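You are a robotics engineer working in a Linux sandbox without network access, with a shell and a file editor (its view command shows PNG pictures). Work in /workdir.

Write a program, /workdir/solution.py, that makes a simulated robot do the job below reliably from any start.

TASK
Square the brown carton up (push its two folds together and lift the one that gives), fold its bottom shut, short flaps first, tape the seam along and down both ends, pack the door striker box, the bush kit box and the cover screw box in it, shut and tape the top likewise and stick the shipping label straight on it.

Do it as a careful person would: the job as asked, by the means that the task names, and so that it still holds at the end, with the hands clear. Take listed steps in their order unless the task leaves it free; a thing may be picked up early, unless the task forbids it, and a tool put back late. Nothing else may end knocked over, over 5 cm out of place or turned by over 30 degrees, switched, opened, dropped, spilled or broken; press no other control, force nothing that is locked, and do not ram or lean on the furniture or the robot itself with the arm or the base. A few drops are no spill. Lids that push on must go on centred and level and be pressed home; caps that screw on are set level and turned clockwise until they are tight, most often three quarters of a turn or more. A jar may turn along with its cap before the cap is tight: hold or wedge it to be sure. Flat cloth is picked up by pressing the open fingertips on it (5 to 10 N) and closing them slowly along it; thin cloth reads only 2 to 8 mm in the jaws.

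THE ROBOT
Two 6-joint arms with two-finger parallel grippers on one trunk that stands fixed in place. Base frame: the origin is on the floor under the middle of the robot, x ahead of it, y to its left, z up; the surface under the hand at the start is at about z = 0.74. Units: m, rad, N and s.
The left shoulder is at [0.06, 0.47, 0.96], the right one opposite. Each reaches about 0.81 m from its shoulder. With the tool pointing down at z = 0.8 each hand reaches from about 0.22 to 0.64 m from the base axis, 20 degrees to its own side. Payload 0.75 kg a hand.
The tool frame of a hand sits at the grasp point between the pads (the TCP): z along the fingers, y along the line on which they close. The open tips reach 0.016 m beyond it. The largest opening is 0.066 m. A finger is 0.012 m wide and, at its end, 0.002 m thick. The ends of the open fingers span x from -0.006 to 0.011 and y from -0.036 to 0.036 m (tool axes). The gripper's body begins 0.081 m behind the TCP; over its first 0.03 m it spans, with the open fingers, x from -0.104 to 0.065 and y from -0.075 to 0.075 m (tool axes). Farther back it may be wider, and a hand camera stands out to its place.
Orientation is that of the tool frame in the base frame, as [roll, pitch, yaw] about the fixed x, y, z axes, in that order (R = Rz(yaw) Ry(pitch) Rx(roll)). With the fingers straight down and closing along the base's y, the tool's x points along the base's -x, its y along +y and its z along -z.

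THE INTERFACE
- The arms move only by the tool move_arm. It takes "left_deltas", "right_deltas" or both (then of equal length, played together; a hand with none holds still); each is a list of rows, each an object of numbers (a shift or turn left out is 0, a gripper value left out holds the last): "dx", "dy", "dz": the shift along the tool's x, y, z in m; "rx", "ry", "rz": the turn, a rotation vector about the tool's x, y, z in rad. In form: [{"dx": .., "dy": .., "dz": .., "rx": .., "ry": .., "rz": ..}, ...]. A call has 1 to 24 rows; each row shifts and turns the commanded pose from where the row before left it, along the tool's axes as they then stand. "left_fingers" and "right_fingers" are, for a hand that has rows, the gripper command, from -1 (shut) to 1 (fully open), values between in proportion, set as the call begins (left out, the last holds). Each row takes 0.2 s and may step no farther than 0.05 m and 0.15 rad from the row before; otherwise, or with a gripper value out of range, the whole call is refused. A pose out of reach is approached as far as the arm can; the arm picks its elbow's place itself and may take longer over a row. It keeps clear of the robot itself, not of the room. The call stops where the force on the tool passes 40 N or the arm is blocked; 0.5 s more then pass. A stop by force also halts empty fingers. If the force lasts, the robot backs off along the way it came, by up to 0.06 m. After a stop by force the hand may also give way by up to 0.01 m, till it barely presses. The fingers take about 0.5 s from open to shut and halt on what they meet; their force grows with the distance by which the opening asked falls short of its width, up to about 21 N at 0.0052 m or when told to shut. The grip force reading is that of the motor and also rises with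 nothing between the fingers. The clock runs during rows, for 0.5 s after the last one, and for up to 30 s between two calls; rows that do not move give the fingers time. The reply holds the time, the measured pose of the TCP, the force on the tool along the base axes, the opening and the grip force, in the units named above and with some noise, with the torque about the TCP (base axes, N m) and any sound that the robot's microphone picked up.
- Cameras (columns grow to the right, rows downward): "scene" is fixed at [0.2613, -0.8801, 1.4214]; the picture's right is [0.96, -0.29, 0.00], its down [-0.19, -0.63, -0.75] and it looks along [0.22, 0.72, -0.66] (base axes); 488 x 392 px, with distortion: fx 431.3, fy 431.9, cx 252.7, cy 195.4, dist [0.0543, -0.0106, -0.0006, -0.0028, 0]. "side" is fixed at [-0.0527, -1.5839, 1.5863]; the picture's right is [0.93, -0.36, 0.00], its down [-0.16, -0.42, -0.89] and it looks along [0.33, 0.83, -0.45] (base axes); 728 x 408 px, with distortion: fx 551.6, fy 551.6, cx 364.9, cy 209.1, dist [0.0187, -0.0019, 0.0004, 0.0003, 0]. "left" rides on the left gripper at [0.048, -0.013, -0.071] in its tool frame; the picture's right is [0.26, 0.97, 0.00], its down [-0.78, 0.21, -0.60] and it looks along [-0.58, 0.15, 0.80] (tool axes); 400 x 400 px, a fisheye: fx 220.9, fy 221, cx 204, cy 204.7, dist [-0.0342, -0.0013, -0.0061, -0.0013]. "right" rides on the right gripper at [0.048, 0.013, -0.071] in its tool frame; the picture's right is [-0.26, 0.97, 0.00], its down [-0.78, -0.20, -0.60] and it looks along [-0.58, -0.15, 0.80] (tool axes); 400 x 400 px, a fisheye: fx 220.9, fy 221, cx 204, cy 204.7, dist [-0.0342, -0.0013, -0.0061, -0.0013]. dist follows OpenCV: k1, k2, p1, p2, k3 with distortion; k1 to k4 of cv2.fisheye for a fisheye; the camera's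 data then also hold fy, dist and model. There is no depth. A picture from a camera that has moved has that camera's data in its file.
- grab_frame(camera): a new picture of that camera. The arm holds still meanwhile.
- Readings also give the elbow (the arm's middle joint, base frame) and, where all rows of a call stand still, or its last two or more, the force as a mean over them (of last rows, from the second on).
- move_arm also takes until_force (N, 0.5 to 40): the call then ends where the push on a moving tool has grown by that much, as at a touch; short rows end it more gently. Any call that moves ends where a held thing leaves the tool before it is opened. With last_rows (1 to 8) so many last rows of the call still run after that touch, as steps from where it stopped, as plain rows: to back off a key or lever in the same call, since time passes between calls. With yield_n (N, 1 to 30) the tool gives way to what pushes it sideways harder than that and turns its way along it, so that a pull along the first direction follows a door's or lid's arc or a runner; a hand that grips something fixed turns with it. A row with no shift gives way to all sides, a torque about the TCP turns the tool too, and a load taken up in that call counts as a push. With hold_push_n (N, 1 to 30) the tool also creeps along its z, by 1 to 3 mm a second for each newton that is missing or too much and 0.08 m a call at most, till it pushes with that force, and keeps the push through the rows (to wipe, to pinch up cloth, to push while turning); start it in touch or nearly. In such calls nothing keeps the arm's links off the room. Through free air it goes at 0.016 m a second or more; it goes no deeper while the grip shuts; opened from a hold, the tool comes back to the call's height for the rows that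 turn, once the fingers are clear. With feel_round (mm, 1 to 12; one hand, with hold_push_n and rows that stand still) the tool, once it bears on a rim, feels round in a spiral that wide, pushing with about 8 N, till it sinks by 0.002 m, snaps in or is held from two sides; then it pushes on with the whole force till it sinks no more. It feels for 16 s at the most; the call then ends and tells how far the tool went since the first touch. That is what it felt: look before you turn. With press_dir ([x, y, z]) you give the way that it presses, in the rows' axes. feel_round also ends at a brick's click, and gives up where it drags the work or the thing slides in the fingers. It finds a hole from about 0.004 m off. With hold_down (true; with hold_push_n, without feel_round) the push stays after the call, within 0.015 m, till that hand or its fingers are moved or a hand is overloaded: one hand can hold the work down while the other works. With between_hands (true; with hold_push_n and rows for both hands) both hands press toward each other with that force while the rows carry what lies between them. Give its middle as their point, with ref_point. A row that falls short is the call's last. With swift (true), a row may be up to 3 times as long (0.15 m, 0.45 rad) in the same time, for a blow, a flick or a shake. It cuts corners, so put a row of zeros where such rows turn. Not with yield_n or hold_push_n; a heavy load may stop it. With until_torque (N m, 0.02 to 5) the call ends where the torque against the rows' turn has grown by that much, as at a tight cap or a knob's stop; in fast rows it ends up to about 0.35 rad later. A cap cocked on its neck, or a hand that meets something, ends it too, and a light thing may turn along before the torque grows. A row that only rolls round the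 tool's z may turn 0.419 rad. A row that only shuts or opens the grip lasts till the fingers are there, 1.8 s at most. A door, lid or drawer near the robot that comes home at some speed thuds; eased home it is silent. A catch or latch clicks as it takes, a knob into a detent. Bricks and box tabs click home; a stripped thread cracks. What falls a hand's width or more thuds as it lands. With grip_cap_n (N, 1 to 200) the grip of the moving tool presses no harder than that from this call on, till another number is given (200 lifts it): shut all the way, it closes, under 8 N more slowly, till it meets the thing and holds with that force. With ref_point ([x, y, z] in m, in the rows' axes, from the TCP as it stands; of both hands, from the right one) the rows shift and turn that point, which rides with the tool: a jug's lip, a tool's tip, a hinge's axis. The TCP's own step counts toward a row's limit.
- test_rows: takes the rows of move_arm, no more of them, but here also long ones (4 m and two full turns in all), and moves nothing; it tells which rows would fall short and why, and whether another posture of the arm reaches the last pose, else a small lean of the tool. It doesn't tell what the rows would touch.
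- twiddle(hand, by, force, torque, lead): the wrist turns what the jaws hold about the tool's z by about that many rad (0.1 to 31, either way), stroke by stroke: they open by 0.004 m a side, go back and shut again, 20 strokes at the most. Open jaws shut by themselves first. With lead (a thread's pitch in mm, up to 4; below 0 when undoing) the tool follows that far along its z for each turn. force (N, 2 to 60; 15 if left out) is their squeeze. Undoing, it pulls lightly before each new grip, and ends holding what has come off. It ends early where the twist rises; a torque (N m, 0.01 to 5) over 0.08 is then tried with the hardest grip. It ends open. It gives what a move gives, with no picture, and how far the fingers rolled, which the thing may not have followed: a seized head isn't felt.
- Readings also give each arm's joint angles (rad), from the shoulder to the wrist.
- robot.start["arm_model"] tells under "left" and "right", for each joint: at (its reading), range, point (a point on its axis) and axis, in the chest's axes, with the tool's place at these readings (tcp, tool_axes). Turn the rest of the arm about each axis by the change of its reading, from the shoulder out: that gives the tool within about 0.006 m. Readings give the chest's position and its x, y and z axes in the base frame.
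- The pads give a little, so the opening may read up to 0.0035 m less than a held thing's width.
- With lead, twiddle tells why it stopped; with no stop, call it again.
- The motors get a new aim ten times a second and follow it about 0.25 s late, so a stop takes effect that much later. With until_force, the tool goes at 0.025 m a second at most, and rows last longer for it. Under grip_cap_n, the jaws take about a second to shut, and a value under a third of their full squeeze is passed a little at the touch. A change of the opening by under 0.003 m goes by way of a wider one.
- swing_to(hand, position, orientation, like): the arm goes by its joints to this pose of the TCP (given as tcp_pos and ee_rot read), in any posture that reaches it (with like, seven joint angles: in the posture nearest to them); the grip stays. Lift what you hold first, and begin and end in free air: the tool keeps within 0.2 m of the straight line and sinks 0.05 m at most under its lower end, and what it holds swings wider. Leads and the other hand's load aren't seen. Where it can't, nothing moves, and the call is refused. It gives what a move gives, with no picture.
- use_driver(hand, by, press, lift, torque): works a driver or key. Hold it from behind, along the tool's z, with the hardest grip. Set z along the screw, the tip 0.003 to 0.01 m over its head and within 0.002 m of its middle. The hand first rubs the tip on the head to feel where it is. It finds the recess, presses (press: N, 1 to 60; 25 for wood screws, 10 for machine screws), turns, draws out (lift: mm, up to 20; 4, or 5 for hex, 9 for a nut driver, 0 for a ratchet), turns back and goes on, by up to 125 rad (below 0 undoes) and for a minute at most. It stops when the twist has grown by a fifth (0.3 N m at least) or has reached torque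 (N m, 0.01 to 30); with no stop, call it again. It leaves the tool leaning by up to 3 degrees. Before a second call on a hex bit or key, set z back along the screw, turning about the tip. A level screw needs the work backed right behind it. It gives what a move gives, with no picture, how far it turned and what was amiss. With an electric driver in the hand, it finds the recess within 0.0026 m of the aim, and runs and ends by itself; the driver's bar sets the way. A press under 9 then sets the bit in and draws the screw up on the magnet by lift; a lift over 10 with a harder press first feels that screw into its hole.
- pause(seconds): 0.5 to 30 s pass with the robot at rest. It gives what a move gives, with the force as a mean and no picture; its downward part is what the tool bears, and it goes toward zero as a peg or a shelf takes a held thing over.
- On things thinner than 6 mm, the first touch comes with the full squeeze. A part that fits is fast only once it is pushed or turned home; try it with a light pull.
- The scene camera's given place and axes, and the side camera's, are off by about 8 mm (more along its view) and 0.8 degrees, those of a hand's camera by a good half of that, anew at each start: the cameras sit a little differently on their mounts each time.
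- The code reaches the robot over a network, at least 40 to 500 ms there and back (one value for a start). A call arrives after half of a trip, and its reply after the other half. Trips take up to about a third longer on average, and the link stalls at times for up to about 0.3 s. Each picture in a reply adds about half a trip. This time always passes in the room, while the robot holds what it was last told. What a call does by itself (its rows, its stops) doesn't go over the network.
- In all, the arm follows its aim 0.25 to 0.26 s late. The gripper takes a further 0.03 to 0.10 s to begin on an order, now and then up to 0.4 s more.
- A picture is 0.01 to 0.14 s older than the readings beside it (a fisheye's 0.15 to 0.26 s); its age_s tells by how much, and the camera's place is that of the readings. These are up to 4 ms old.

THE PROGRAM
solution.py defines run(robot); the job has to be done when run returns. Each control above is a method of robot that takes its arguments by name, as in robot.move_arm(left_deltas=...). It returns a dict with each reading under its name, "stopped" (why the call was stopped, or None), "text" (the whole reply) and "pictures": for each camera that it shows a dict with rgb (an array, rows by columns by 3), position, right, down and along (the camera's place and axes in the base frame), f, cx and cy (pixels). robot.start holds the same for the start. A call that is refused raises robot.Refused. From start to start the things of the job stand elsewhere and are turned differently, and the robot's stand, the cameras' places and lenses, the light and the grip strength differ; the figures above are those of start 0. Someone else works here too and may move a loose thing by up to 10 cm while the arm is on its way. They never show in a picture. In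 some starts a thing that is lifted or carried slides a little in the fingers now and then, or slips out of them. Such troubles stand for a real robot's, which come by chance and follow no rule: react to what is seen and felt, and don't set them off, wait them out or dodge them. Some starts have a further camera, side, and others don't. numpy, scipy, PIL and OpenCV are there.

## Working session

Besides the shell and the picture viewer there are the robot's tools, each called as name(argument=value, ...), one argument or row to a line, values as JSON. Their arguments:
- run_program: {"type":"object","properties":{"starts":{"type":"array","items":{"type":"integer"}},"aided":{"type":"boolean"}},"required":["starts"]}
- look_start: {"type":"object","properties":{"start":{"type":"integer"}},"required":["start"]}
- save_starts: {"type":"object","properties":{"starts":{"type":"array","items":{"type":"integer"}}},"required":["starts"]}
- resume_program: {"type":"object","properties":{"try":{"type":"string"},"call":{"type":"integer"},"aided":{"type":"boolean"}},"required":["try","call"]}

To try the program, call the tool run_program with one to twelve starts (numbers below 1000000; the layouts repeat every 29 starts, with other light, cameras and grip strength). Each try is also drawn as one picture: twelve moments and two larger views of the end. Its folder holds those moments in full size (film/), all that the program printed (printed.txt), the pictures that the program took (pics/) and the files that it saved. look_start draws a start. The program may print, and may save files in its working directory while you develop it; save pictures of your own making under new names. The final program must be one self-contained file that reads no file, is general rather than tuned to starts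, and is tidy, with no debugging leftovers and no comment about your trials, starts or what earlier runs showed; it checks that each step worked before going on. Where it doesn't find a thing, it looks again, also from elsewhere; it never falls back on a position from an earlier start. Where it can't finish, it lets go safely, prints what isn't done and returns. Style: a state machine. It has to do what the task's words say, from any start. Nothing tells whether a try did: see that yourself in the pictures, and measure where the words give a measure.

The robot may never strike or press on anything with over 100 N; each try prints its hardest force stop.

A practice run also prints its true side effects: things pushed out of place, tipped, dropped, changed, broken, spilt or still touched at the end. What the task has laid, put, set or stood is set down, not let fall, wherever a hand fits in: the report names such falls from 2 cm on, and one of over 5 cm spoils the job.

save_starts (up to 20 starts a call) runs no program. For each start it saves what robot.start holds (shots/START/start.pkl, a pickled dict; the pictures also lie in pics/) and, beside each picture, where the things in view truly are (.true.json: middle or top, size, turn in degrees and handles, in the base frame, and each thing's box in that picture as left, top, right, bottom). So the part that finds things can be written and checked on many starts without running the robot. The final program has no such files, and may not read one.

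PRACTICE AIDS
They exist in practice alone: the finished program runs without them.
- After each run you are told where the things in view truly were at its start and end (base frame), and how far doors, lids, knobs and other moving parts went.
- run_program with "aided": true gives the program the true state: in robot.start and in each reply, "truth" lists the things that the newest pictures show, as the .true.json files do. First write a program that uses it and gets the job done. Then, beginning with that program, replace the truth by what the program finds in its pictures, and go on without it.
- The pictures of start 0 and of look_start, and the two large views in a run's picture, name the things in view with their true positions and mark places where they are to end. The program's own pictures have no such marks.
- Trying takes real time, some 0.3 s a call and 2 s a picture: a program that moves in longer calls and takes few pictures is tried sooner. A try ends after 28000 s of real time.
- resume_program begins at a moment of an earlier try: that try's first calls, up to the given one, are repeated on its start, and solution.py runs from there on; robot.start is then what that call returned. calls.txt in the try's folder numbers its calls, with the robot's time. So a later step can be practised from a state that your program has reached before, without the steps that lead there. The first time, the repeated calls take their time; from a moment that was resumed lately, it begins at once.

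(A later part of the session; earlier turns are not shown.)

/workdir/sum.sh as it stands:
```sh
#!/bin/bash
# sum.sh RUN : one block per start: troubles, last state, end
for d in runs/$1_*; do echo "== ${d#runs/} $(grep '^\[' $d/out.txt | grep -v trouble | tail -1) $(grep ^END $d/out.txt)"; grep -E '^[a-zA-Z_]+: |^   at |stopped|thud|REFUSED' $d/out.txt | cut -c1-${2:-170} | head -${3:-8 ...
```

run_program(
  starts=[68,70,76,79,81,82,88,92,100,102,107,113],
  aided=true,
)

```text
start 68: the program ran to its end; ended at 920 s after 631 calls; force stops 0; side effects: sp gun is still touched; picture: runs/097_start68/film.png
truly, at the start (base frame, m): brown carton middle [0.377, -0.143, 0.742], turned -95.0 degrees; door striker box middle [0.345, 0.22, 0.761], turned -132.0 degrees; brown carton inside top [0.333, -0.139, 0.818], turned -95.0 degrees; bush kit box middle [0.414, 0.053, 0.758], turned 33.0 degrees; cover screw box middle [0.561, 0.041, 0.755], turned -4.0 degrees; shipping label middle [0.648, 0.117, 0.815], turned -89.0 degrees; brown carton left wall middle [0.38, -0.108, 0.748], turned to 2.0 degrees (shut 90.0, open 0.0); brown carton left top flap middle [0.465, -0.115, 0.748], turned to 0.0 degrees (shut 90.0, open 0.0); brown carton front top flap middle [0.466, -0.15, 0.742], turned to 0.0 degrees (shut 90.0, open 0.0); brown carton left bottom flap middle [0.295, -0.101, 0.748], turned to 0.0 degrees (shut 90.0, open 0.0); brown carton front bottom flap middle [0.289, -0.136, 0.742], turned to 0.0 degrees (shut 90.0, open 0.0); brown carton back wall middle [0.365, -0.292, 0.751], turned to 178.0 degrees (shut 90.0, open 0.0); brown carton back top flap middle [0.453, -0.3, 0.751], turned to 0.0 degrees (shut 90.0, open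 0.0); brown carton back bottom flap middle [0.276, -0.285, 0.751], turned to 0.0 degrees (shut 90.0, open 0.0); brown carton right wall middle [0.362, -0.328, 0.744], turned to 2.0 degrees (shut 90.0, open 0.0); brown carton right top flap middle [0.447, -0.335, 0.744], turned to -0.0 degrees (shut 90.0, open 0.0)
truly, at the end (base frame, m): brown carton middle [0.291, -0.104, 0.866], turned -57.0 degrees; door striker box middle [0.345, 0.22, 0.761], turned -132.0 degrees; brown carton inside top [0.356, -0.062, 0.911], turned -57.0 degrees; bush kit box middle [0.482, 0.26, 0.758], turned -82.0 degrees; cover screw box middle [0.52, 0.136, 0.755], turned -90.0 degrees; shipping label middle [0.648, 0.117, 0.815], turned -89.0 degrees; brown carton back bottom flap middle [0.392, -0.046, 0.917], turned to 89.5 degrees (shut 90.0, open 0.0); brown carton back wall middle [0.424, -0.026, 0.866], turned to 92.4 degrees (shut 90.0, open 0.0); brown carton right bottom flap middle [0.399, -0.126, 0.913], turned to 89.7 degrees (shut 90.0, open 0.0); brown carton front bottom flap middle [0.323, -0.083, 0.917], turned to 89.6 degrees (shut 90.0, open 0.0); brown carton left bottom flap middle [0.316, -0.004, 0.913], turned to 89.7 degrees (shut 90.0, open 0.0); brown carton right wall middle [0.418, -0.159, 0.866], turned to 87.6 degrees (shut 90.0, open 0.0); brown carton back top flap middle [0.424, -0.026, 0.778], turned to -0.2 degrees (shut 90.0, open 0.0); red tape gun middle [0.502, -0.391, 0.807], turned 78.0 degrees; brown carton right top flap middle [0.418, -0.159, 0.782], turned to 0.1 degrees (shut 90.0, open 0.0); brown carton front top flap middle [0.292, -0.103, 0.778], turned to 0.9 degrees (shut 90.0, open 0.0)
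truly, parts that move: brown carton left wall turns from 90 (shut) to 0 (open) degrees: 2 at the start, 2 to 129.2 on the way, 87.6 at the end; brown carton left top flap turns from 90 (shut) to 0 (open) degrees: 0 at the start, 0 to 4.1 on the way, 1.3 at the end; brown carton front top flap turns from 90 (shut) to 0 (open) degrees: 0 at the start, 0 to 2 on the way, 0.9 at the end; brown carton left bottom flap turns from 90 (shut) to 0 (open) degrees: 0 at the start, 0 to 126.9 on the way, 89.7 at the end; brown carton front bottom flap turns from 90 (shut) to 0 (open) degrees: 0 at the start, -0.7 to 90.3 on the way, 89.6 at the end; brown carton back wall turns from 90 (shut) to 0 (open) degrees: 178 at the start, 50.8 to 178 on the way, 92.4 at the end; brown carton back top flap turns from 90 (shut) to 0 (open) degrees: 0 at the start, -0.9 to 0.7 on the way, -0.2 at the end; brown carton back bottom flap turns from 90 (shut) to 0 (open) degrees: 0 at the start, -0.2 to 90.3 on the way, 89.5 at the end

start 70: the program ran to its end; ended at 645 s after 364 calls; force stops 0; side effects: none; picture: runs/097_start70/film.png
truly, at the start (base frame, m): door striker box middle [0.48, 0.009, 0.761], turned -90.0 degrees; brown carton inside top [0.406, -0.22, 0.818], turned -90.0 degrees; bush kit box middle [0.619, 0.137, 0.758], turned 177.0 degrees; cover screw box middle [0.379, 0.147, 0.755], turned 135.0 degrees; shipping label middle [0.59, 0.011, 0.815], turned -96.0 degrees; brown carton back bottom flap middle [0.361, -0.37, 0.751], turned to 0.0 degrees (shut 90.0, open 0.0); brown carton back wall middle [0.45, -0.37, 0.751], turned to 178.0 degrees (shut 90.0, open 0.0); brown carton right bottom flap middle [0.365, -0.405, 0.744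], turned to -0.0 degrees (shut 90.0, open 0.0); brown carton right wall middle [0.45, -0.406, 0.744], turned to 2.0 degrees (shut 90.0, open 0.0); brown carton back top flap middle [0.539, -0.371, 0.751], turned to 0.0 degrees (shut 90.0, open 0.0); brown carton front bottom flap middle [0.362, -0.22, 0.742], turned to 0.0 degrees (shut 90.0, open 0.0); brown carton left bottom flap middle [0.366, -0.185, 0.748], turned to 0.0 degrees (shut 90.0, open 0.0); brown carton left wall middle [0.451, -0.185, 0.748], turned to 2.0 degrees (shut 90.0, open 0.0); brown carton right top flap middle [0.535, -0.406, 0.744], turned to -0.0 degrees (shut 90.0, open 0.0); brown carton front top flap middle [0.54, -0.221, 0.742], turned to 0.0 degrees (shut 90.0, open 0.0); brown carton left top flap middle [0.536, -0.186, 0.748], turned to 0.0 degrees (shut 90.0, open 0.0)
truly, at the end (base frame, m): brown carton middle [0.41, -0.079, 0.742], turned -96.0 degrees; door striker box middle [0.494, 0.215, 0.761], turned -45.0 degrees; brown carton inside top [0.366, -0.075, 0.818], turned -96.0 degrees; bush kit box middle [0.6, 0.255, 0.758], turned 148.0 degrees; cover screw box middle [0.35, 0.215, 0.755], turned -90.0 degrees; shipping label middle [0.59, 0.011, 0.815], turned -96.0 degrees; brown carton right bottom flap middle [0.308, -0.255, 0.744], turned to 0.0 degrees (shut 90.0, open 0.0); brown carton back bottom flap middle [0.307, -0.22, 0.751], turned to 0.0 degrees (shut 90.0, open 0.0); brown carton right wall middle [0.392, -0.264, 0.744], turned to 2.0 degrees (shut 90.0, open 0.0); brown carton back wall middle [0.395, -0.228, 0.751], turned to 178.0 degrees (shut 90.0, open 0.0); brown carton right top flap middle [0.477, -0.272, 0.744], turned to -0.0 degrees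 (shut 90.0, open 0.0); brown carton back top flap middle [0.484, -0.237, 0.751], turned to 0.0 degrees (shut 90.0, open 0.0)
truly, parts that move: brown carton back bottom flap turns from 90 (shut) to 0 (open) degrees: 0 at the start, 0 to 0 on the way, 0 at the end; brown carton back wall turns from 90 (shut) to 0 (open) degrees: 178 at the start, 178 to 178 on the way, 178 at the end; brown carton right bottom flap turns from 90 (shut) to 0 (open) degrees: -0 at the start, -0 to -0 on the way, 0 at the end; brown carton right wall turns from 90 (shut) to 0 (open) degrees: 2 at the start, 2 to 2 on the way, 2 at the end; brown carton back top flap turns from 90 (shut) to 0 (open) degrees: 0 at the start, 0 to 0 on the way, 0 at the end; brown carton front bottom flap turns from 90 (shut) to 0 (open) degrees: 0 at the start, 0 to 0.2 on the way, 0.2 at the end; brown carton left bottom flap turns from 90 (shut) to 0 (open) degrees: 0 at the start, 0 to 0.4 on the way, 0.2 at the end; brown carton left wall turns from 90 (shut) to 0 (open) degrees: 2 at the start, 2 to 2 on the way, 2 at the end

start 76: the program ran to its end; ended at 1075 s after 646 calls; force stops 0; side effects: bush kit box was let fall 2 cm into its place; picture: runs/097_start76/film.png
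truly, at the start (base frame, m): brown carton middle [0.393, -0.068, 0.742], turned -86.0 degrees; door striker box middle [0.352, 0.178, 0.761], turned -72.0 degrees; brown carton inside top [0.348, -0.072, 0.818], turned -86.0 degrees; bush kit box middle [0.536, 0.183, 0.758], turned 117.0 degrees; cover screw box middle [0.32, 0.33, 0.755], turned -131.0 degrees; shipping label middle [0.656, 0.194, 0.815], turned -73.0 degrees; brown carton left bottom flap middle [0.305, -0.04, 0.748], turned to 0.0 degrees (shut 90.0, open 0.0); brown carton left wall middle [0.39, -0.033, 0.748], turned to 2.0 degrees (shut 90.0, open 0.0); brown carton front bottom flap middle [0.304, -0.075, 0.742], turned to 0.0 degrees (shut 90.0, open 0.0); brown carton left top flap middle [0.475, -0.027, 0.748], turned to 0.0 degrees (shut 90.0, open 0.0); brown carton front top flap middle [0.481, -0.062, 0.742], turned to 0.0 degrees (shut 90.0, open 0.0); brown carton back wall middle [0.404, -0.218, 0.751], turned to 178.0 degrees (shut 90.0, open 0.0); brown carton back bottom flap middle [0.315, -0.224, 0.751], turned to 0.0 degrees (shut 90.0, open 0.0); brown carton right bottom flap middle [0.322, -0.259, 0.744], turned to -0.0 degrees (shut 90.0, open 0.0); brown carton right wall middle [0.406, -0.253, 0.744], turned to 2.0 degrees (shut 90.0, open 0.0); brown carton back top flap middle [0.492, -0.211, 0.751], turned to 0.0 degrees (shut 90.0, open 0.0)
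truly, at the end (base frame, m): brown carton middle [0.439, -0.05, 0.792], turned -57.0 degrees; door striker box middle [0.418, -0.142, 0.768], turned -147.0 degrees; brown carton inside top [0.375, -0.092, 0.748], turned -57.0 degrees; bush kit box middle [0.368, -0.027, 0.765], turned -148.0 degrees; cover screw box middle [0.399, -0.077, 0.758], turned -147.0 degrees; shipping label middle [0.409, -0.069, 0.845], turned -147.0 degrees; brown carton right top flap middle [0.414, -0.154, 0.839], turned to 90.0 degrees (shut 90.0, open 0.0); brown carton back top flap middle [0.342, -0.113, 0.843], turned to 89.8 degrees (shut 90.0, open 0.0); brown carton back wall middle [0.31, -0.133, 0.792], turned to 90.1 degrees (shut 90.0, open 0.0); brown carton right wall middle [0.435, -0.186, 0.792], turned to 89.9 degrees (shut 90.0, open 0.0); red tape gun middle [0.487, -0.42, 0.769], turned 11.0 degrees; brown carton front top flap middle [0.407, -0.071, 0.843], turned to 90.3 degrees (shut 90.0, open 0.0)
truly, parts that move: brown carton left bottom flap turns from 90 (shut) to 0 (open) degrees: 0 at the start, 0 to 126.9 on the way, 89.7 at the end; brown carton left wall turns from 90 (shut) to 0 (open) degrees: 2 at the start, 2 to 129.9 on the way, 89.9 at the end; brown carton front bottom flap turns from 90 (shut) to 0 (open) degrees: 0 at the start, 0 to 90.3 on the way, 90 at the end; brown carton left top flap turns from 90 (shut) to 0 (open) degrees: 0 at the start, 0 to 125.3 on the way, 90 at the end; brown carton front top flap turns from 90 (shut) to 0 (open) degrees: 0 at the start, -0.7 to 90.3 on the way, 90.3 at the end; brown carton back wall turns from 90 (shut) to 0 (open) degrees: 178 at the start, 50.1 to 178 on the way, 90.1 at the end; brown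 carton back bottom flap turns from 90 (shut) to 0 (open) degrees: 0 at the start, 0 to 90.3 on the way, 90 at the end; brown carton right bottom flap turns from 90 (shut) to 0 (open) degrees: -0 at the start, -0 to 125.3 on the way, 89.7 at the end

start 79: the program ran to its end; ended at 1256 s after 646 calls; force stops 0; side effects: cover screw box was let fall 2 cm into its place; picture: runs/097_start79/film.png
truly, at the start (base frame, m): door striker box middle [0.399, 0.237, 0.761], turned -180.0 degrees; brown carton inside top [0.5, -0.124, 0.818], turned 162.0 degrees; bush kit box middle [0.317, 0.129, 0.758], turned -53.0 degrees; cover screw box middle [0.415, 0.065, 0.755], turned 98.0 degrees; shipping label middle [0.615, 0.149, 0.815], turned -118.0 degrees; brown carton back wall middle [0.344, -0.12, 0.751], turned to 178.0 degrees (shut 90.0, open 0.0); brown carton back top flap middle [0.316, -0.204, 0.751], turned to 0.0 degrees (shut 90.0, open 0.0); brown carton right top flap middle [0.284, -0.19, 0.744], turned to -0.0 degrees (shut 90.0, open 0.0); brown carton back bottom flap middle [0.371, -0.035, 0.751], turned to 0.0 degrees (shut 90.0, open 0.0); brown carton right bottom flap middle [0.337, -0.028, 0.744], turned to -0.0 degrees (shut 90.0, open 0.0); brown carton front top flap middle [0.459, -0.251, 0.742], turned to 0.0 degrees (shut 90.0, open 0.0); brown carton left wall middle [0.52, -0.177, 0.748], turned to 2.0 degrees (shut 90.0, open 0.0); brown carton front bottom flap middle [0.514, -0.082, 0.742], turned to 0.0 degrees (shut 90.0, open 0.0); brown carton left top flap middle [0.493, -0.258, 0.748], turned to 0.0 degrees (shut 90.0, open 0.0); brown carton left bottom flap middle [0.546, -0.096, 0.748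], turned to 0.0 degrees (shut 90.0, open 0.0); label feeder middle [0.644, 0.133, 0.777], turned -118.0 degrees
truly, at the end (base frame, m): brown carton middle [0.434, -0.046, 0.792], turned -56.0 degrees; door striker box middle [0.409, -0.132, 0.768], turned 36.0 degrees; brown carton inside top [0.37, -0.09, 0.748], turned -56.0 degrees; bush kit box middle [0.356, -0.022, 0.765], turned 34.0 degrees; cover screw box middle [0.39, -0.069, 0.758], turned 35.0 degrees; shipping label middle [0.404, -0.069, 0.845], turned -147.0 degrees; brown carton right top flap middle [0.412, -0.152, 0.839], turned to 89.9 degrees (shut 90.0, open 0.0); brown carton back top flap middle [0.34, -0.114, 0.843], turned to 89.7 degrees (shut 90.0, open 0.0); brown carton back wall middle [0.308, -0.135, 0.792], turned to 91.1 degrees (shut 90.0, open 0.0); brown carton right wall middle [0.434, -0.183, 0.792], turned to 88.9 degrees (shut 90.0, open 0.0); brown carton front top flap middle [0.402, -0.068, 0.843], turned to 90.2 degrees (shut 90.0, open 0.0); red tape gun middle [0.485, -0.518, 0.769], turned 10.0 degrees
truly, parts that move: brown carton back wall turns from 90 (shut) to 0 (open) degrees: 178 at the start, 51.2 to 178 on the way, 91.1 at the end; brown carton back top flap turns from 90 (shut) to 0 (open) degrees: 0 at the start, -0.5 to 90.3 on the way, 89.7 at the end; brown carton right top flap turns from 90 (shut) to 0 (open) degrees: -0 at the start, -0.1 to 127.9 on the way, 89.9 at the end; brown carton back bottom flap turns from 90 (shut) to 0 (open) degrees: 0 at the start, 0 to 90.3 on the way, 90 at the end; brown carton right bottom flap turns from 90 (shut) to 0 (open) degrees: -0 at the start, -0.1 to 126.9 on the way, 89.7 at the end; brown carton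 front top flap turns from 90 (shut) to 0 (open) degrees: 0 at the start, -0.3 to 90.2 on the way, 90.2 at the end; brown carton left wall turns from 90 (shut) to 0 (open) degrees: 2 at the start, 2 to 128.8 on the way, 88.9 at the end; brown carton front bottom flap turns from 90 (shut) to 0 (open) degrees: 0 at the start, 0 to 90.3 on the way, 90 at the end

start 81: the program ran to its end; ended at 1235 s after 744 calls; force stops 0; side effects: none; picture: runs/097_start81/film.png
truly, at the start (base frame, m): door striker box middle [0.303, 0.235, 0.761], turned 82.0 degrees; brown carton inside top [0.488, -0.071, 0.818], turned 179.0 degrees; bush kit box middle [0.441, 0.064, 0.758], turned -81.0 degrees; cover screw box middle [0.456, 0.191, 0.755], turned -172.0 degrees; shipping label middle [0.538, 0.13, 0.815], turned -90.0 degrees; brown carton back top flap middle [0.336, -0.202, 0.751], turned to 0.0 degrees (shut 90.0, open 0.0); brown carton back wall middle [0.337, -0.113, 0.751], turned to 178.0 degrees (shut 90.0, open 0.0); brown carton front top flap middle [0.486, -0.204, 0.742], turned to 0.0 degrees (shut 90.0, open 0.0); brown carton right top flap middle [0.301, -0.198, 0.744], turned to -0.0 degrees (shut 90.0, open 0.0); brown carton left top flap middle [0.521, -0.201, 0.748], turned to 0.0 degrees (shut 90.0, open 0.0); brown carton left wall middle [0.522, -0.116, 0.748], turned to 2.0 degrees (shut 90.0, open 0.0); brown carton back bottom flap middle [0.339, -0.025, 0.751], turned to 0.0 degrees (shut 90.0, open 0.0); brown carton front bottom flap middle [0.489, -0.027, 0.742], turned to 0.0 degrees (shut 90.0, open 0.0); brown carton left bottom flap middle [0.524, -0.031, 0.748], turned to 0.0 degrees (shut 90.0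, open 0.0); label feeder middle [0.571, 0.13, 0.777], turned -90.0 degrees; red tape gun middle [0.434, -0.516, 0.769], turned 10.0 degrees
truly, at the end (base frame, m): brown carton middle [0.433, -0.042, 0.792], turned -59.0 degrees; door striker box middle [0.41, -0.134, 0.768], turned -151.0 degrees; brown carton inside top [0.367, -0.081, 0.748], turned -59.0 degrees; bush kit box middle [0.361, -0.011, 0.765], turned -149.0 degrees; cover screw box middle [0.396, -0.067, 0.758], turned -150.0 degrees; shipping label middle [0.4, -0.061, 0.845], turned -152.0 degrees; brown carton right top flap middle [0.405, -0.147, 0.839], turned to 90.0 degrees (shut 90.0, open 0.0); brown carton back top flap middle [0.337, -0.105, 0.843], turned to 89.8 degrees (shut 90.0, open 0.0); red tape gun middle [0.435, -0.517, 0.769], turned 11.0 degrees; brown carton right wall middle [0.425, -0.179, 0.792], turned to 87.7 degrees (shut 90.0, open 0.0); brown carton back wall middle [0.304, -0.125, 0.792], turned to 92.3 degrees (shut 90.0, open 0.0); brown carton front top flap middle [0.4, -0.061, 0.843], turned to 90.3 degrees (shut 90.0, open 0.0)
truly, parts that move: brown carton back top flap turns from 90 (shut) to 0 (open) degrees: 0 at the start, -1 to 90.3 on the way, 89.8 at the end; brown carton back wall turns from 90 (shut) to 0 (open) degrees: 178 at the start, 50.7 to 178 on the way, 92.3 at the end; brown carton front top flap turns from 90 (shut) to 0 (open) degrees: 0 at the start, -0.3 to 90.3 on the way, 90.3 at the end; brown carton right top flap turns from 90 (shut) to 0 (open) degrees: -0 at the start, -0.1 to 127.4 on the way, 90 at the end; brown carton left top flap turns from 90 (shut) to 0 (open) degrees: 0 at the start, 0 to 124.3 on the way, 90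 at the end; brown carton left wall turns from 90 (shut) to 0 (open) degrees: 2 at the start, 2 to 129.3 on the way, 87.7 at the end; brown carton back bottom flap turns from 90 (shut) to 0 (open) degrees: 0 at the start, -1.5 to 90.3 on the way, 90 at the end; brown carton front bottom flap turns from 90 (shut) to 0 (open) degrees: 0 at the start, -1.5 to 90.3 on the way, 90 at the end

start 82: the program ran to its end; ended at 1334 s after 669 calls; force stops 0; side effects: none; picture: runs/097_start82/film.png
truly, at the start (base frame, m): brown carton middle [0.49, -0.175, 0.742], turned -90.0 degrees; door striker box middle [0.355, 0.095, 0.761], turned 76.0 degrees; brown carton inside top [0.445, -0.175, 0.818], turned -90.0 degrees; bush kit box middle [0.458, 0.003, 0.758], turned -174.0 degrees; cover screw box middle [0.453, 0.1, 0.755], turned -3.0 degrees; shipping label middle [0.638, 0.08, 0.815], turned -90.0 degrees; brown carton back bottom flap middle [0.401, -0.325, 0.751], turned to 0.0 degrees (shut 90.0, open 0.0); brown carton back wall middle [0.49, -0.325, 0.751], turned to 178.0 degrees (shut 90.0, open 0.0); brown carton right bottom flap middle [0.405, -0.36, 0.744], turned to -0.0 degrees (shut 90.0, open 0.0); brown carton right wall middle [0.49, -0.36, 0.744], turned to 2.0 degrees (shut 90.0, open 0.0); brown carton front bottom flap middle [0.401, -0.175, 0.742], turned to 0.0 degrees (shut 90.0, open 0.0); brown carton left bottom flap middle [0.405, -0.14, 0.748], turned to 0.0 degrees (shut 90.0, open 0.0); brown carton back top flap middle [0.579, -0.325, 0.751], turned to 0.0 degrees (shut 90.0, open 0.0); brown carton left wall middle [0.49, -0.14, 0.748], turned to 2.0 degrees (shut 90.0, open 0.0); brown carton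 right top flap middle [0.575, -0.36, 0.744], turned to -0.0 degrees (shut 90.0, open 0.0); brown carton front top flap middle [0.579, -0.175, 0.742], turned to 0.0 degrees (shut 90.0, open 0.0)
truly, at the end (base frame, m): brown carton middle [0.431, -0.035, 0.792], turned -56.0 degrees; door striker box middle [0.413, -0.127, 0.768], turned -147.0 degrees; brown carton inside top [0.367, -0.078, 0.748], turned -56.0 degrees; bush kit box middle [0.357, -0.013, 0.765], turned -146.0 degrees; cover screw box middle [0.394, -0.062, 0.758], turned -146.0 degrees; shipping label middle [0.402, -0.056, 0.845], turned -147.0 degrees; brown carton right top flap middle [0.408, -0.143, 0.839], turned to 90.0 degrees (shut 90.0, open 0.0); brown carton back top flap middle [0.339, -0.105, 0.843], turned to 89.8 degrees (shut 90.0, open 0.0); brown carton back wall middle [0.307, -0.126, 0.792], turned to 92.6 degrees (shut 90.0, open 0.0); brown carton right wall middle [0.431, -0.174, 0.792], turned to 87.4 degrees (shut 90.0, open 0.0); brown carton front top flap middle [0.399, -0.056, 0.843], turned to 90.3 degrees (shut 90.0, open 0.0)
truly, parts that move: brown carton back bottom flap turns from 90 (shut) to 0 (open) degrees: 0 at the start, 0 to 90.3 on the way, 90 at the end; brown carton back wall turns from 90 (shut) to 0 (open) degrees: 178 at the start, 50.4 to 178 on the way, 92.6 at the end; brown carton right bottom flap turns from 90 (shut) to 0 (open) degrees: -0 at the start, -0 to 127.2 on the way, 89.7 at the end; brown carton right wall turns from 90 (shut) to 0 (open) degrees: 2 at the start, 2 to 129.6 on the way, 87.4 at the end; brown carton front bottom flap turns from 90 (shut) to 0 (open) degrees: 0 at the start, 0 to 90.3 on the way, 90 at the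 end; brown carton left bottom flap turns from 90 (shut) to 0 (open) degrees: 0 at the start, 0 to 126.7 on the way, 89.7 at the end; brown carton back top flap turns from 90 (shut) to 0 (open) degrees: 0 at the start, -1.4 to 90.3 on the way, 89.8 at the end; brown carton left wall turns from 90 (shut) to 0 (open) degrees: 2 at the start, 2 to 129.6 on the way, 87.4 at the end

start 88: the program ran to its end; ended at 1142 s after 701 calls; force stops 0; side effects: none; picture: runs/097_start88/film.png
truly, at the start (base frame, m): brown carton middle [0.477, -0.159, 0.742], turned -74.0 degrees; door striker box middle [0.307, 0.004, 0.761], turned 104.0 degrees; brown carton inside top [0.434, -0.171, 0.818], turned -74.0 degrees; bush kit box middle [0.451, 0.019, 0.758], turned -63.0 degrees; cover screw box middle [0.493, 0.157, 0.755], turned -55.0 degrees; shipping label middle [0.63, 0.077, 0.815], turned -60.0 degrees; brown carton left bottom flap middle [0.386, -0.148, 0.748], turned to 0.0 degrees (shut 90.0, open 0.0); brown carton front bottom flap middle [0.391, -0.183, 0.742], turned to 0.0 degrees (shut 90.0, open 0.0); brown carton left wall middle [0.467, -0.125, 0.748], turned to 2.0 degrees (shut 90.0, open 0.0); brown carton back bottom flap middle [0.432, -0.327, 0.751], turned to 0.0 degrees (shut 90.0, open 0.0); brown carton right bottom flap middle [0.445, -0.36, 0.744], turned to -0.0 degrees (shut 90.0, open 0.0); brown carton back wall middle [0.517, -0.303, 0.751], turned to 178.0 degrees (shut 90.0, open 0.0); brown carton left top flap middle [0.549, -0.102, 0.748], turned to 0.0 degrees (shut 90.0, open 0.0); brown carton front top flap middle [0.562, -0.135, 0.742], turned to 0.0 degrees (shut 90.0, open 0.0); label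 feeder middle [0.658, 0.094, 0.777], turned -60.0 degrees; brown carton right wall middle [0.527, -0.337, 0.744], turned to 2.0 degrees (shut 90.0, open 0.0)
truly, at the end (base frame, m): brown carton middle [0.446, -0.042, 0.792], turned -62.0 degrees; door striker box middle [0.418, -0.133, 0.768], turned 27.0 degrees; brown carton inside top [0.379, -0.078, 0.748], turned -62.0 degrees; bush kit box middle [0.374, -0.01, 0.765], turned 31.0 degrees; cover screw box middle [0.407, -0.066, 0.758], turned -151.0 degrees; shipping label middle [0.412, -0.059, 0.845], turned -154.0 degrees
truly, parts that move: brown carton left bottom flap turns from 90 (shut) to 0 (open) degrees: 0 at the start, 0 to 126.5 on the way, 89.7 at the end; brown carton front bottom flap turns from 90 (shut) to 0 (open) degrees: 0 at the start, 0 to 90.3 on the way, 90 at the end; brown carton left wall turns from 90 (shut) to 0 (open) degrees: 2 at the start, 2 to 129.2 on the way, 88 at the end; brown carton back bottom flap turns from 90 (shut) to 0 (open) degrees: 0 at the start, 0 to 90.3 on the way, 90 at the end; brown carton right bottom flap turns from 90 (shut) to 0 (open) degrees: -0 at the start, -0 to 127.1 on the way, 89.7 at the end; brown carton back wall turns from 90 (shut) to 0 (open) degrees: 178 at the start, 50.8 to 178 on the way, 92 at the end; brown carton left top flap turns from 90 (shut) to 0 (open) degrees: 0 at the start, 0 to 123.9 on the way, 90 at the end; brown carton front top flap turns from 90 (shut) to 0 (open) degrees: 0 at the start, -0.5 to 90.3 on the way, 90.3 at the end

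start 92: the program ran to its end; ended at 721 s after 465 calls; force stops 1, the hardest at 40 N; side effects: sp gun is still touched; sp gun does not stay where it was left; picture: runs/097_start92/film.png
truly, at the start (base frame, m): brown carton middle [0.409, -0.189, 0.742], turned -38.0 degrees; door striker box middle [0.411, 0.091, 0.761], turned 72.0 degrees; brown carton inside top [0.382, -0.224, 0.818], turned -38.0 degrees; bush kit box middle [0.529, -0.011, 0.758], turned 60.0 degrees; cover screw box middle [0.308, 0.203, 0.755], turned -159.0 degrees; shipping label middle [0.61, 0.164, 0.815], turned -61.0 degrees; brown carton back bottom flap middle [0.473, -0.351, 0.751], turned to 0.0 degrees (shut 90.0, open 0.0); brown carton front bottom flap middle [0.355, -0.259, 0.742], turned to 0.0 degrees (shut 90.0, open 0.0); brown carton left bottom flap middle [0.329, -0.234, 0.748], turned to 0.0 degrees (shut 90.0, open 0.0); brown carton back wall middle [0.527, -0.281, 0.751], turned to 178.0 degrees (shut 90.0, open 0.0); brown carton left top flap middle [0.434, -0.1, 0.748], turned to 0.0 degrees (shut 90.0, open 0.0); brown carton left wall middle [0.382, -0.167, 0.748], turned to 2.0 degrees (shut 90.0, open 0.0); brown carton right bottom flap middle [0.503, -0.37, 0.744], turned to -0.0 degrees (shut 90.0, open 0.0); brown carton front top flap middle [0.464, -0.119, 0.742], turned to 0.0 degrees (shut 90.0, open 0.0); brown carton back top flap middle [0.582, -0.211, 0.751], turned to 0.0 degrees (shut 90.0, open 0.0); red tape gun middle [0.484, -0.516, 0.769], turned 10.0 degrees
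truly, at the end (base frame, m): brown carton middle [0.426, -0.197, 0.866], turned -28.0 degrees; door striker box middle [0.443, 0.242, 0.761], turned 0.0 degrees; brown carton inside top [0.461, -0.129, 0.911], turned -28.0 degrees; bush kit box middle [0.32, 0.341, 0.758], turned -89.0 degrees; cover screw box middle [0.308, 0.203, 0.755], turned -159.0 degrees; shipping label middle [0.61, 0.164, 0.815], turned -61.0 degrees; brown carton back bottom flap middle [0.483, -0.096, 0.918], turned to 89.4 degrees (shut 90.0, open 0.0); red tape gun middle [0.723, -0.273, 0.879], turned 150.0 degrees; brown carton back wall middle [0.5, -0.062, 0.866], turned to 91.5 degrees (shut 90.0, open 0.0); brown carton left bottom flap middle [0.397, -0.096, 0.913], turned to 89.6 degrees (shut 90.0, open 0.0); brown carton front bottom flap middle [0.443, -0.163, 0.918], turned to 88.8 degrees (shut 90.0, open 0.0); brown carton left wall middle [0.364, -0.077, 0.866], turned to 88.5 degrees (shut 90.0, open 0.0); brown carton right bottom flap middle [0.529, -0.163, 0.913], turned to 89.7 degrees (shut 90.0, open 0.0); brown carton back top flap middle [0.5, -0.062, 0.778], turned to -0.4 degrees (shut 90.0, open 0.0); brown carton right wall middle [0.562, -0.181, 0.866], turned to 88.5 degrees (shut 90.0, open 0.0); leaflet middle [0.882, -0.196, 0.873], turned -105.0 degrees
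truly, parts that move: brown carton back bottom flap turns from 90 (shut) to 0 (open) degrees: 0 at the start, 0 to 90 on the way, 89.4 at the end; brown carton front bottom flap turns from 90 (shut) to 0 (open) degrees: 0 at the start, 0 to 90 on the way, 88.8 at the end; brown carton left bottom flap turns from 90 (shut) to 0 (open) degrees: 0 at the start, 0 to 126.2 on the way, 89.6 at the end; brown carton back wall turns from 90 (shut) to 0 (open) degrees: 178 at the start, 51.5 to 178 on the way, 91.5 at the end; brown carton left top flap turns from 90 (shut) to 0 (open) degrees: 0 at the start, 0 to 0 on the way, 0 at the end; brown carton left wall turns from 90 (shut) to 0 (open) degrees: 2 at the start, 2 to 128.5 on the way, 88.5 at the end; brown carton right bottom flap turns from 90 (shut) to 0 (open) degrees: -0 at the start, -0 to 127.2 on the way, 89.7 at the end; brown carton front top flap turns from 90 (shut) to 0 (open) degrees: 0 at the start, -0.1 to 1.8 on the way, 0.9 at the end

start 100: the program ran to its end; ended at 1260 s after 681 calls; force stops 0; side effects: none; picture: runs/097_start100/film.png
truly, at the start (base frame, m): brown carton middle [0.44, -0.125, 0.742], turned -90.0 degrees; door striker box middle [0.323, 0.072, 0.761], turned -169.0 degrees; brown carton inside top [0.395, -0.125, 0.818], turned -90.0 degrees; bush kit box middle [0.507, 0.082, 0.758], turned -10.0 degrees; cover screw box middle [0.472, 0.201, 0.755], turned -42.0 degrees; shipping label middle [0.588, 0.13, 0.815], turned -90.0 degrees; brown carton front bottom flap middle [0.351, -0.125, 0.742], turned to 0.0 degrees (shut 90.0, open 0.0); brown carton back bottom flap middle [0.351, -0.275, 0.751], turned to 0.0 degrees (shut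 90.0, open 0.0); brown carton left bottom flap middle [0.355, -0.09, 0.748], turned to 0.0 degrees (shut 90.0, open 0.0); brown carton back wall middle [0.44, -0.275, 0.751], turned to 178.0 degrees (shut 90.0, open 0.0); brown carton left wall middle [0.44, -0.09, 0.748], turned to 2.0 degrees (shut 90.0, open 0.0); brown carton right bottom flap middle [0.355, -0.31, 0.744], turned to -0.0 degrees (shut 90.0, open 0.0); brown carton right wall middle [0.44, -0.31, 0.744], turned to 2.0 degrees (shut 90.0, open 0.0); brown carton front top flap middle [0.529, -0.125, 0.742], turned to 0.0 degrees (shut 90.0, open 0.0); brown carton back top flap middle [0.529, -0.275, 0.751], turned to 0.0 degrees (shut 90.0, open 0.0); brown carton left top flap middle [0.525, -0.09, 0.748], turned to 0.0 degrees (shut 90.0, open 0.0)
truly, at the end (base frame, m): brown carton middle [0.439, -0.041, 0.792], turned -57.0 degrees; door striker box middle [0.421, -0.132, 0.768], turned -148.0 degrees; brown carton inside top [0.374, -0.083, 0.748], turned -57.0 degrees; bush kit box middle [0.371, -0.018, 0.765], turned 36.0 degrees; cover screw box middle [0.409, -0.069, 0.758], turned 32.0 degrees; shipping label middle [0.408, -0.063, 0.845], turned -149.0 degrees
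truly, parts that move: brown carton front bottom flap turns from 90 (shut) to 0 (open) degrees: 0 at the start, -1.1 to 90.3 on the way, 90 at the end; brown carton back bottom flap turns from 90 (shut) to 0 (open) degrees: 0 at the start, -0.8 to 90.3 on the way, 90 at the end; brown carton left bottom flap turns from 90 (shut) to 0 (open) degrees: 0 at the start, 0 to 127.1 on the way, 89.7 at the end; brown carton back wall turns from 90 (shut) to 0 (open) degrees: 178 at the start, 50.6 to 178 on the way, 92.3 at the end; brown carton left wall turns from 90 (shut) to 0 (open) degrees: 2 at the start, 2 to 129.4 on the way, 87.7 at the end; brown carton right bottom flap turns from 90 (shut) to 0 (open) degrees: -0 at the start, -0 to 126.8 on the way, 89.7 at the end; brown carton right wall turns from 90 (shut) to 0 (open) degrees: 2 at the start, 2 to 129.4 on the way, 87.7 at the end; brown carton front top flap turns from 90 (shut) to 0 (open) degrees: 0 at the start, -0.2 to 90.3 on the way, 90.3 at the end

start 102: the program ran to its end; ended at 1214 s after 692 calls; force stops 0; side effects: none; picture: runs/097_start102/film.png
truly, at the start (base frame, m): brown carton middle [0.406, -0.163, 0.742], turned -75.0 degrees; door striker box middle [0.431, 0.038, 0.761], turned -85.0 degrees; brown carton inside top [0.363, -0.175, 0.818], turned -75.0 degrees; bush kit box middle [0.589, 0.031, 0.758], turned -143.0 degrees; cover screw box middle [0.292, 0.099, 0.755], turned -165.0 degrees; shipping label middle [0.417, 0.202, 0.815], turned -54.0 degrees; label feeder middle [0.444, 0.222, 0.777], turned -54.0 degrees; brown carton left bottom flap middle [0.315, -0.151, 0.748], turned to 0.0 degrees (shut 90.0, open 0.0); brown carton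 front bottom flap middle [0.32, -0.186, 0.742], turned to 0.0 degrees (shut 90.0, open 0.0); brown carton left wall middle [0.397, -0.129, 0.748], turned to 2.0 degrees (shut 90.0, open 0.0); brown carton back bottom flap middle [0.359, -0.331, 0.751], turned to 0.0 degrees (shut 90.0, open 0.0); brown carton back wall middle [0.445, -0.308, 0.751], turned to 178.0 degrees (shut 90.0, open 0.0); brown carton left top flap middle [0.479, -0.107, 0.748], turned to 0.0 degrees (shut 90.0, open 0.0); brown carton front top flap middle [0.492, -0.14, 0.742], turned to 0.0 degrees (shut 90.0, open 0.0); brown carton right bottom flap middle [0.372, -0.364, 0.744], turned to -0.0 degrees (shut 90.0, open 0.0); brown carton right wall middle [0.454, -0.342, 0.744], turned to 2.0 degrees (shut 90.0, open 0.0)
truly, at the end (base frame, m): brown carton middle [0.432, -0.053, 0.792], turned -56.0 degrees; door striker box middle [0.417, -0.143, 0.768], turned -147.0 degrees; brown carton inside top [0.368, -0.096, 0.748], turned -56.0 degrees; bush kit box middle [0.36, -0.029, 0.765], turned -146.0 degrees; cover screw box middle [0.396, -0.082, 0.758], turned -146.0 degrees; shipping label middle [0.4, -0.073, 0.845], turned -147.0 degrees; brown carton right top flap middle [0.409, -0.16, 0.839], turned to 90.0 degrees (shut 90.0, open 0.0); brown carton back top flap middle [0.339, -0.121, 0.843], turned to 89.8 degrees (shut 90.0, open 0.0); brown carton back wall middle [0.307, -0.142, 0.792], turned to 92.0 degrees (shut 90.0, open 0.0); brown carton right wall middle [0.431, -0.191, 0.792], turned to 88.0 degrees (shut 90.0, open 0.0); red tape gun middle [0.433, -0.567, 0.769], turned 11.0 degrees; brown carton front top flap middle [0.4, -0.074, 0.843], turned to 90.3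 degrees (shut 90.0, open 0.0)
truly, parts that move: brown carton left bottom flap turns from 90 (shut) to 0 (open) degrees: 0 at the start, 0 to 126.6 on the way, 89.7 at the end; brown carton front bottom flap turns from 90 (shut) to 0 (open) degrees: 0 at the start, -0.1 to 90.3 on the way, 90 at the end; brown carton left wall turns from 90 (shut) to 0 (open) degrees: 2 at the start, 2 to 129.2 on the way, 88 at the end; brown carton back bottom flap turns from 90 (shut) to 0 (open) degrees: 0 at the start, 0 to 90.3 on the way, 90 at the end; brown carton back wall turns from 90 (shut) to 0 (open) degrees: 178 at the start, 50.8 to 178 on the way, 92 at the end; brown carton left top flap turns from 90 (shut) to 0 (open) degrees: 0 at the start, 0 to 125.7 on the way, 90 at the end; brown carton front top flap turns from 90 (shut) to 0 (open) degrees: 0 at the start, -0.2 to 90.3 on the way, 90.3 at the end; brown carton right bottom flap turns from 90 (shut) to 0 (open) degrees: -0 at the start, -0 to 126.8 on the way, 89.7 at the end

start 107: the program ran to its end; ended at 1179 s after 672 calls; force stops 0; side effects: none; picture: runs/097_start107/film.png
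truly, at the start (base frame, m): brown carton middle [0.51, -0.093, 0.742], turned -132.0 degrees; door striker box middle [0.347, 0.185, 0.761], turned 32.0 degrees; brown carton inside top [0.477, -0.063, 0.818], turned -132.0 degrees; bush kit box middle [0.477, 0.166, 0.758], turned -9.0 degrees; cover screw box middle [0.484, 0.303, 0.755], turned 127.0 degrees; shipping label middle [0.587, 0.221, 0.815], turned -112.0 degrees; brown carton back bottom flap middle [0.343, -0.144, 0.751], turned to 0.0 degrees (shut 90.0, open 0.0); brown carton right bottom flap middle [0.323, -0.173, 0.744], turned to -0.0 degrees (shut 90.0, open 0.0); brown carton back wall middle [0.409, -0.204, 0.751], turned to 178.0 degrees (shut 90.0, open 0.0); brown carton front bottom flap middle [0.444, -0.033, 0.742], turned to 0.0 degrees (shut 90.0, open 0.0); brown carton left bottom flap middle [0.471, -0.01, 0.748], turned to 0.0 degrees (shut 90.0, open 0.0); label feeder middle [0.618, 0.209, 0.777], turned -112.0 degrees; brown carton left wall middle [0.534, -0.067, 0.748], turned to 2.0 degrees (shut 90.0, open 0.0); brown carton back top flap middle [0.475, -0.263, 0.751], turned to 0.0 degrees (shut 90.0, open 0.0); brown carton front top flap middle [0.576, -0.152, 0.742], turned to 0.0 degrees (shut 90.0, open 0.0); brown carton left top flap middle [0.596, -0.124, 0.748], turned to 0.0 degrees (shut 90.0, open 0.0)
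truly, at the end (base frame, m): brown carton middle [0.429, -0.047, 0.792], turned -57.0 degrees; shipping label middle [0.398, -0.065, 0.845], turned -146.0 degrees; brown carton right top flap middle [0.405, -0.153, 0.839], turned to 90.0 degrees (shut 90.0, open 0.0); brown carton back top flap middle [0.335, -0.114, 0.843], turned to 89.8 degrees (shut 90.0, open 0.0); brown carton back wall middle [0.303, -0.135, 0.792], turned to 91.7 degrees (shut 90.0, open 0.0); brown carton right wall middle [0.427, -0.184, 0.792], turned to 88.3 degrees (shut 90.0, open 0.0); red tape gun middle [0.486, -0.421, 0.769], turned 11.0 degrees; brown carton front top flap middle [0.397, -0.068, 0.843], turned to 90.3 degrees (shut 90.0, open 0.0)
truly, parts that move: brown carton back bottom flap turns from 90 (shut) to 0 (open) degrees: 0 at the start, 0 to 90.3 on the way, 90 at the end; brown carton right bottom flap turns from 90 (shut) to 0 (open) degrees: -0 at the start, -0 to 127.5 on the way, 89.7 at the end; brown carton back wall turns from 90 (shut) to 0 (open) degrees: 178 at the start, 50.8 to 178 on the way, 91.7 at the end; brown carton front bottom flap turns from 90 (shut) to 0 (open) degrees: 0 at the start, 0 to 90.3 on the way, 90 at the end; brown carton left bottom flap turns from 90 (shut) to 0 (open) degrees: 0 at the start, 0 to 126.5 on the way, 89.7 at the end; brown carton left wall turns from 90 (shut) to 0 (open) degrees: 2 at the start, 2 to 129.2 on the way, 88.3 at the end; brown carton back top flap turns from 90 (shut) to 0 (open) degrees: 0 at the start, -1 to 90.3 on the way, 89.8 at the end; brown carton front top flap turns from 90 (shut) to 0 (open) degrees: 0 at the start, -0.2 to 90.3 on the way, 90.3 at the end

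start 113: the program ran to its end; ended at 317 s after 213 calls; force stops 0; side effects: none; picture: runs/097_start113/film.png
truly, at the start (base frame, m): brown carton middle [0.438, -0.112, 0.742], turned -95.0 degrees; door striker box middle [0.311, 0.192, 0.761], turned -82.0 degrees; brown carton inside top [0.394, -0.108, 0.818], turned -95.0 degrees; bush kit box middle [0.511, 0.098, 0.758], turned -88.0 degrees; cover screw box middle [0.437, 0.116, 0.755], turned 19.0 degrees; shipping label middle [0.588, 0.13, 0.815], turned -90.0 degrees; brown carton back bottom flap middle [0.337, -0.253, 0.751], turned to 0.0 degrees (shut 90.0, open 0.0); brown carton back wall middle [0.426, -0.261, 0.751], turned to 178.0 degrees (shut 90.0, open 0.0); brown carton front bottom flap middle [0.35, -0.104, 0.742], turned to 0.0 degrees (shut 90.0, open 0.0); brown carton left bottom flap middle [0.357, -0.069, 0.748], turned to 0.0 degrees (shut 90.0, open 0.0); brown carton left wall middle [0.441, -0.077, 0.748], turned to 2.0 degrees (shut 90.0, open 0.0); brown carton back top flap middle [0.514, -0.269, 0.751], turned to 0.0 degrees (shut 90.0, open 0.0); brown carton front top flap middle [0.527, -0.119, 0.742], turned to 0.0 degrees (shut 90.0, open 0.0); brown carton left top flap middle [0.526, -0.084, 0.748], turned to 0.0 degrees (shut 90.0, open 0.0); label feeder middle [0.621, 0.13, 0.777], turned -90.0 degrees; red tape gun middle [0.484, -0.516, 0.769], turned 10.0 degrees
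truly, at the end (base frame, m): brown carton middle [0.438, -0.112, 0.742], turned -95.0 degrees; door striker box middle [0.338, 0.242, 0.761], turned -180.0 degrees; brown carton inside top [0.394, -0.108, 0.818], turned -95.0 degrees; bush kit box middle [0.507, 0.12, 0.758], turned -83.0 degrees; cover screw box middle [0.485, 0.22, 0.755], turned -45.0 degrees; shipping label middle [0.588, 0.13, 0.815], turned -90.0 degrees; brown carton back bottom flap middle [0.337, -0.253, 0.751], turned to 0.0 degrees (shut 90.0, open 0.0); brown carton back wall middle [0.426, -0.261, 0.751], turned to 178.0 degrees (shut 90.0, open 0.0); red tape gun middle [0.484, -0.516, 0.769], turned 10.0 degrees
truly, parts that move: brown carton back bottom flap turns from 90 (shut) to 0 (open) degrees: 0 at the start, 0 to 0 on the way, 0 at the end; brown carton back wall turns from 90 (shut) to 0 (open) degrees: 178 at the start, 178 to 178 on the way, 178 at the end; brown carton front bottom flap turns from 90 (shut) to 0 (open) degrees: 0 at the start, 0 to 0 on the way, 0 at the end; brown carton left bottom flap turns from 90 (shut) to 0 (open) degrees: 0 at the start, 0 to 0 on the way, 0 at the end; brown carton left wall turns from 90 (shut) to 0 (open) degrees: 2 at the start, 2 to 2 on the way, 2 at the end; brown carton back top flap turns from 90 (shut) to 0 (open) degrees: 0 at the start, 0 to 0 on the way, 0 at the end; brown carton front top flap turns from 90 (shut) to 0 (open) degrees: 0 at the start, 0 to 0 on the way, 0 at the end; brown carton left top flap turns from 90 (shut) to 0 (open) degrees: 0 at the start, 0 to 0 on the way, 0 at the end
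```

```bash
cd /workdir && ./sum.sh 097 2>&1 | head -200
```

```text
== 097_start100 [37] press_label #658 t1222 r1088 END t1260 r1123 left: 0
== 097_start102 [38] press_label #665 t1176 r1014 END t1214 r1046 left: 0
== 097_start107 [39] press_label #649 t1143 r1075 END t1179 r1107 left: 0
take_gun: the tape gun sits askew in the fingers
   at Trouble [('take_gun', 582), ('allow_for_slip', 549)]
== 097_start113 [18] give_up #206 t307 r280 END t317 r287 left: 8
make_room: the bush kit box cannot be put aside
   at Trouble [('make_room', 124)]
make_room: the bush kit box cannot be put aside
   at Trouble [('make_room', 124)]
make_room: the bush kit box cannot be put aside
   at Trouble [('make_room', 124)]
make_room: the bush kit box cannot be put aside
   at Trouble [('make_room', 124)]
== 097_start68 [45] recover #628 t919 r917 END t919 r919 left: 7
make_room: the bush kit box cannot be gripped where it is
   at Trouble [('make_room', 121), ('park', 195), ('pick', 222)]
take_gun: the tape gun sits askew in the fingers
   at Trouble [('take_gun', 582), ('allow_for_slip', 549)]
check_tape: the tape has a gap
   at Trouble [('check_tape', 704)]
  #497 L665 r(565,-414,1042)e(-3,1,0)F(3,-1,0)g0.0 heard: rip, snap stopped in row 17 (right hand): the held thing left the tool; the commanded pose is now the measured o
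lay_gun_down: a move was stopped: stopped in row 17 (right hand): the held thing left the tool; the commanded pose is now the measured one
== 097_start70 [24] give_up #357 t633 r506 END t645 r514 left: 8
make_room: the bush kit box cannot be gripped where it is
   at Trouble [('make_room', 121), ('park', 195), ('pick', 222)]
   at Trouble [('square_up', 360), ('push_folds', 346)]
== 097_start76 [34] press_label #621 t1038 r923 END t1075 r952 left: 0
== 097_start79 [36] press_label #624 t1218 r1043 END t1256 r1074 left: 0
== 097_start81 [39] press_label #721 t1204 r1044 END t1235 r1073 left: 0
survey: the pictures of the flat carton do not agree
   at Trouble [('survey', 48), ('learn_arms', 994), ('learn_arms', -279)]
== 097_start82 [37] press_label #646 t1292 r1077 END t1334 r1108 left: 0
== 097_start88 [36] press_label #678 t1109 r986 END t1142 r1014 left: 0
== 097_start92 [41] recover #463 t720 r711 END t720 r713 left: 7
  #293 L561 r(484,-551,849)e(53,-31,-24)F(-2,2,1)g0.0 stopped in row 13 (right hand): the held thing left the tool; the commanded pose is now the measured one
take_gun: the tape gun does not tip
   at Trouble [('take_gun', 579), ('tip_gun', 562)]
check_tape: the work is out of reach
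   at Trouble [('check_tape', 700), ('enter', -875), ('entries', -883)]
  #433 L605 r(724,-263,968)e(19,-16,-48)F(-11,-1,-1)g22.0 stopped in row 5 (right hand): the force on the tool passed its limit at 40 N (the readings are from after the s
tape_near_end: a move was stopped: stopped in row 5 (right hand): the force on the tool passed its limit at 40 N (the readings are from after the stop); the commanded pos
   at Trouble [('tape_near_end', 605), ('go', -1149)]
```

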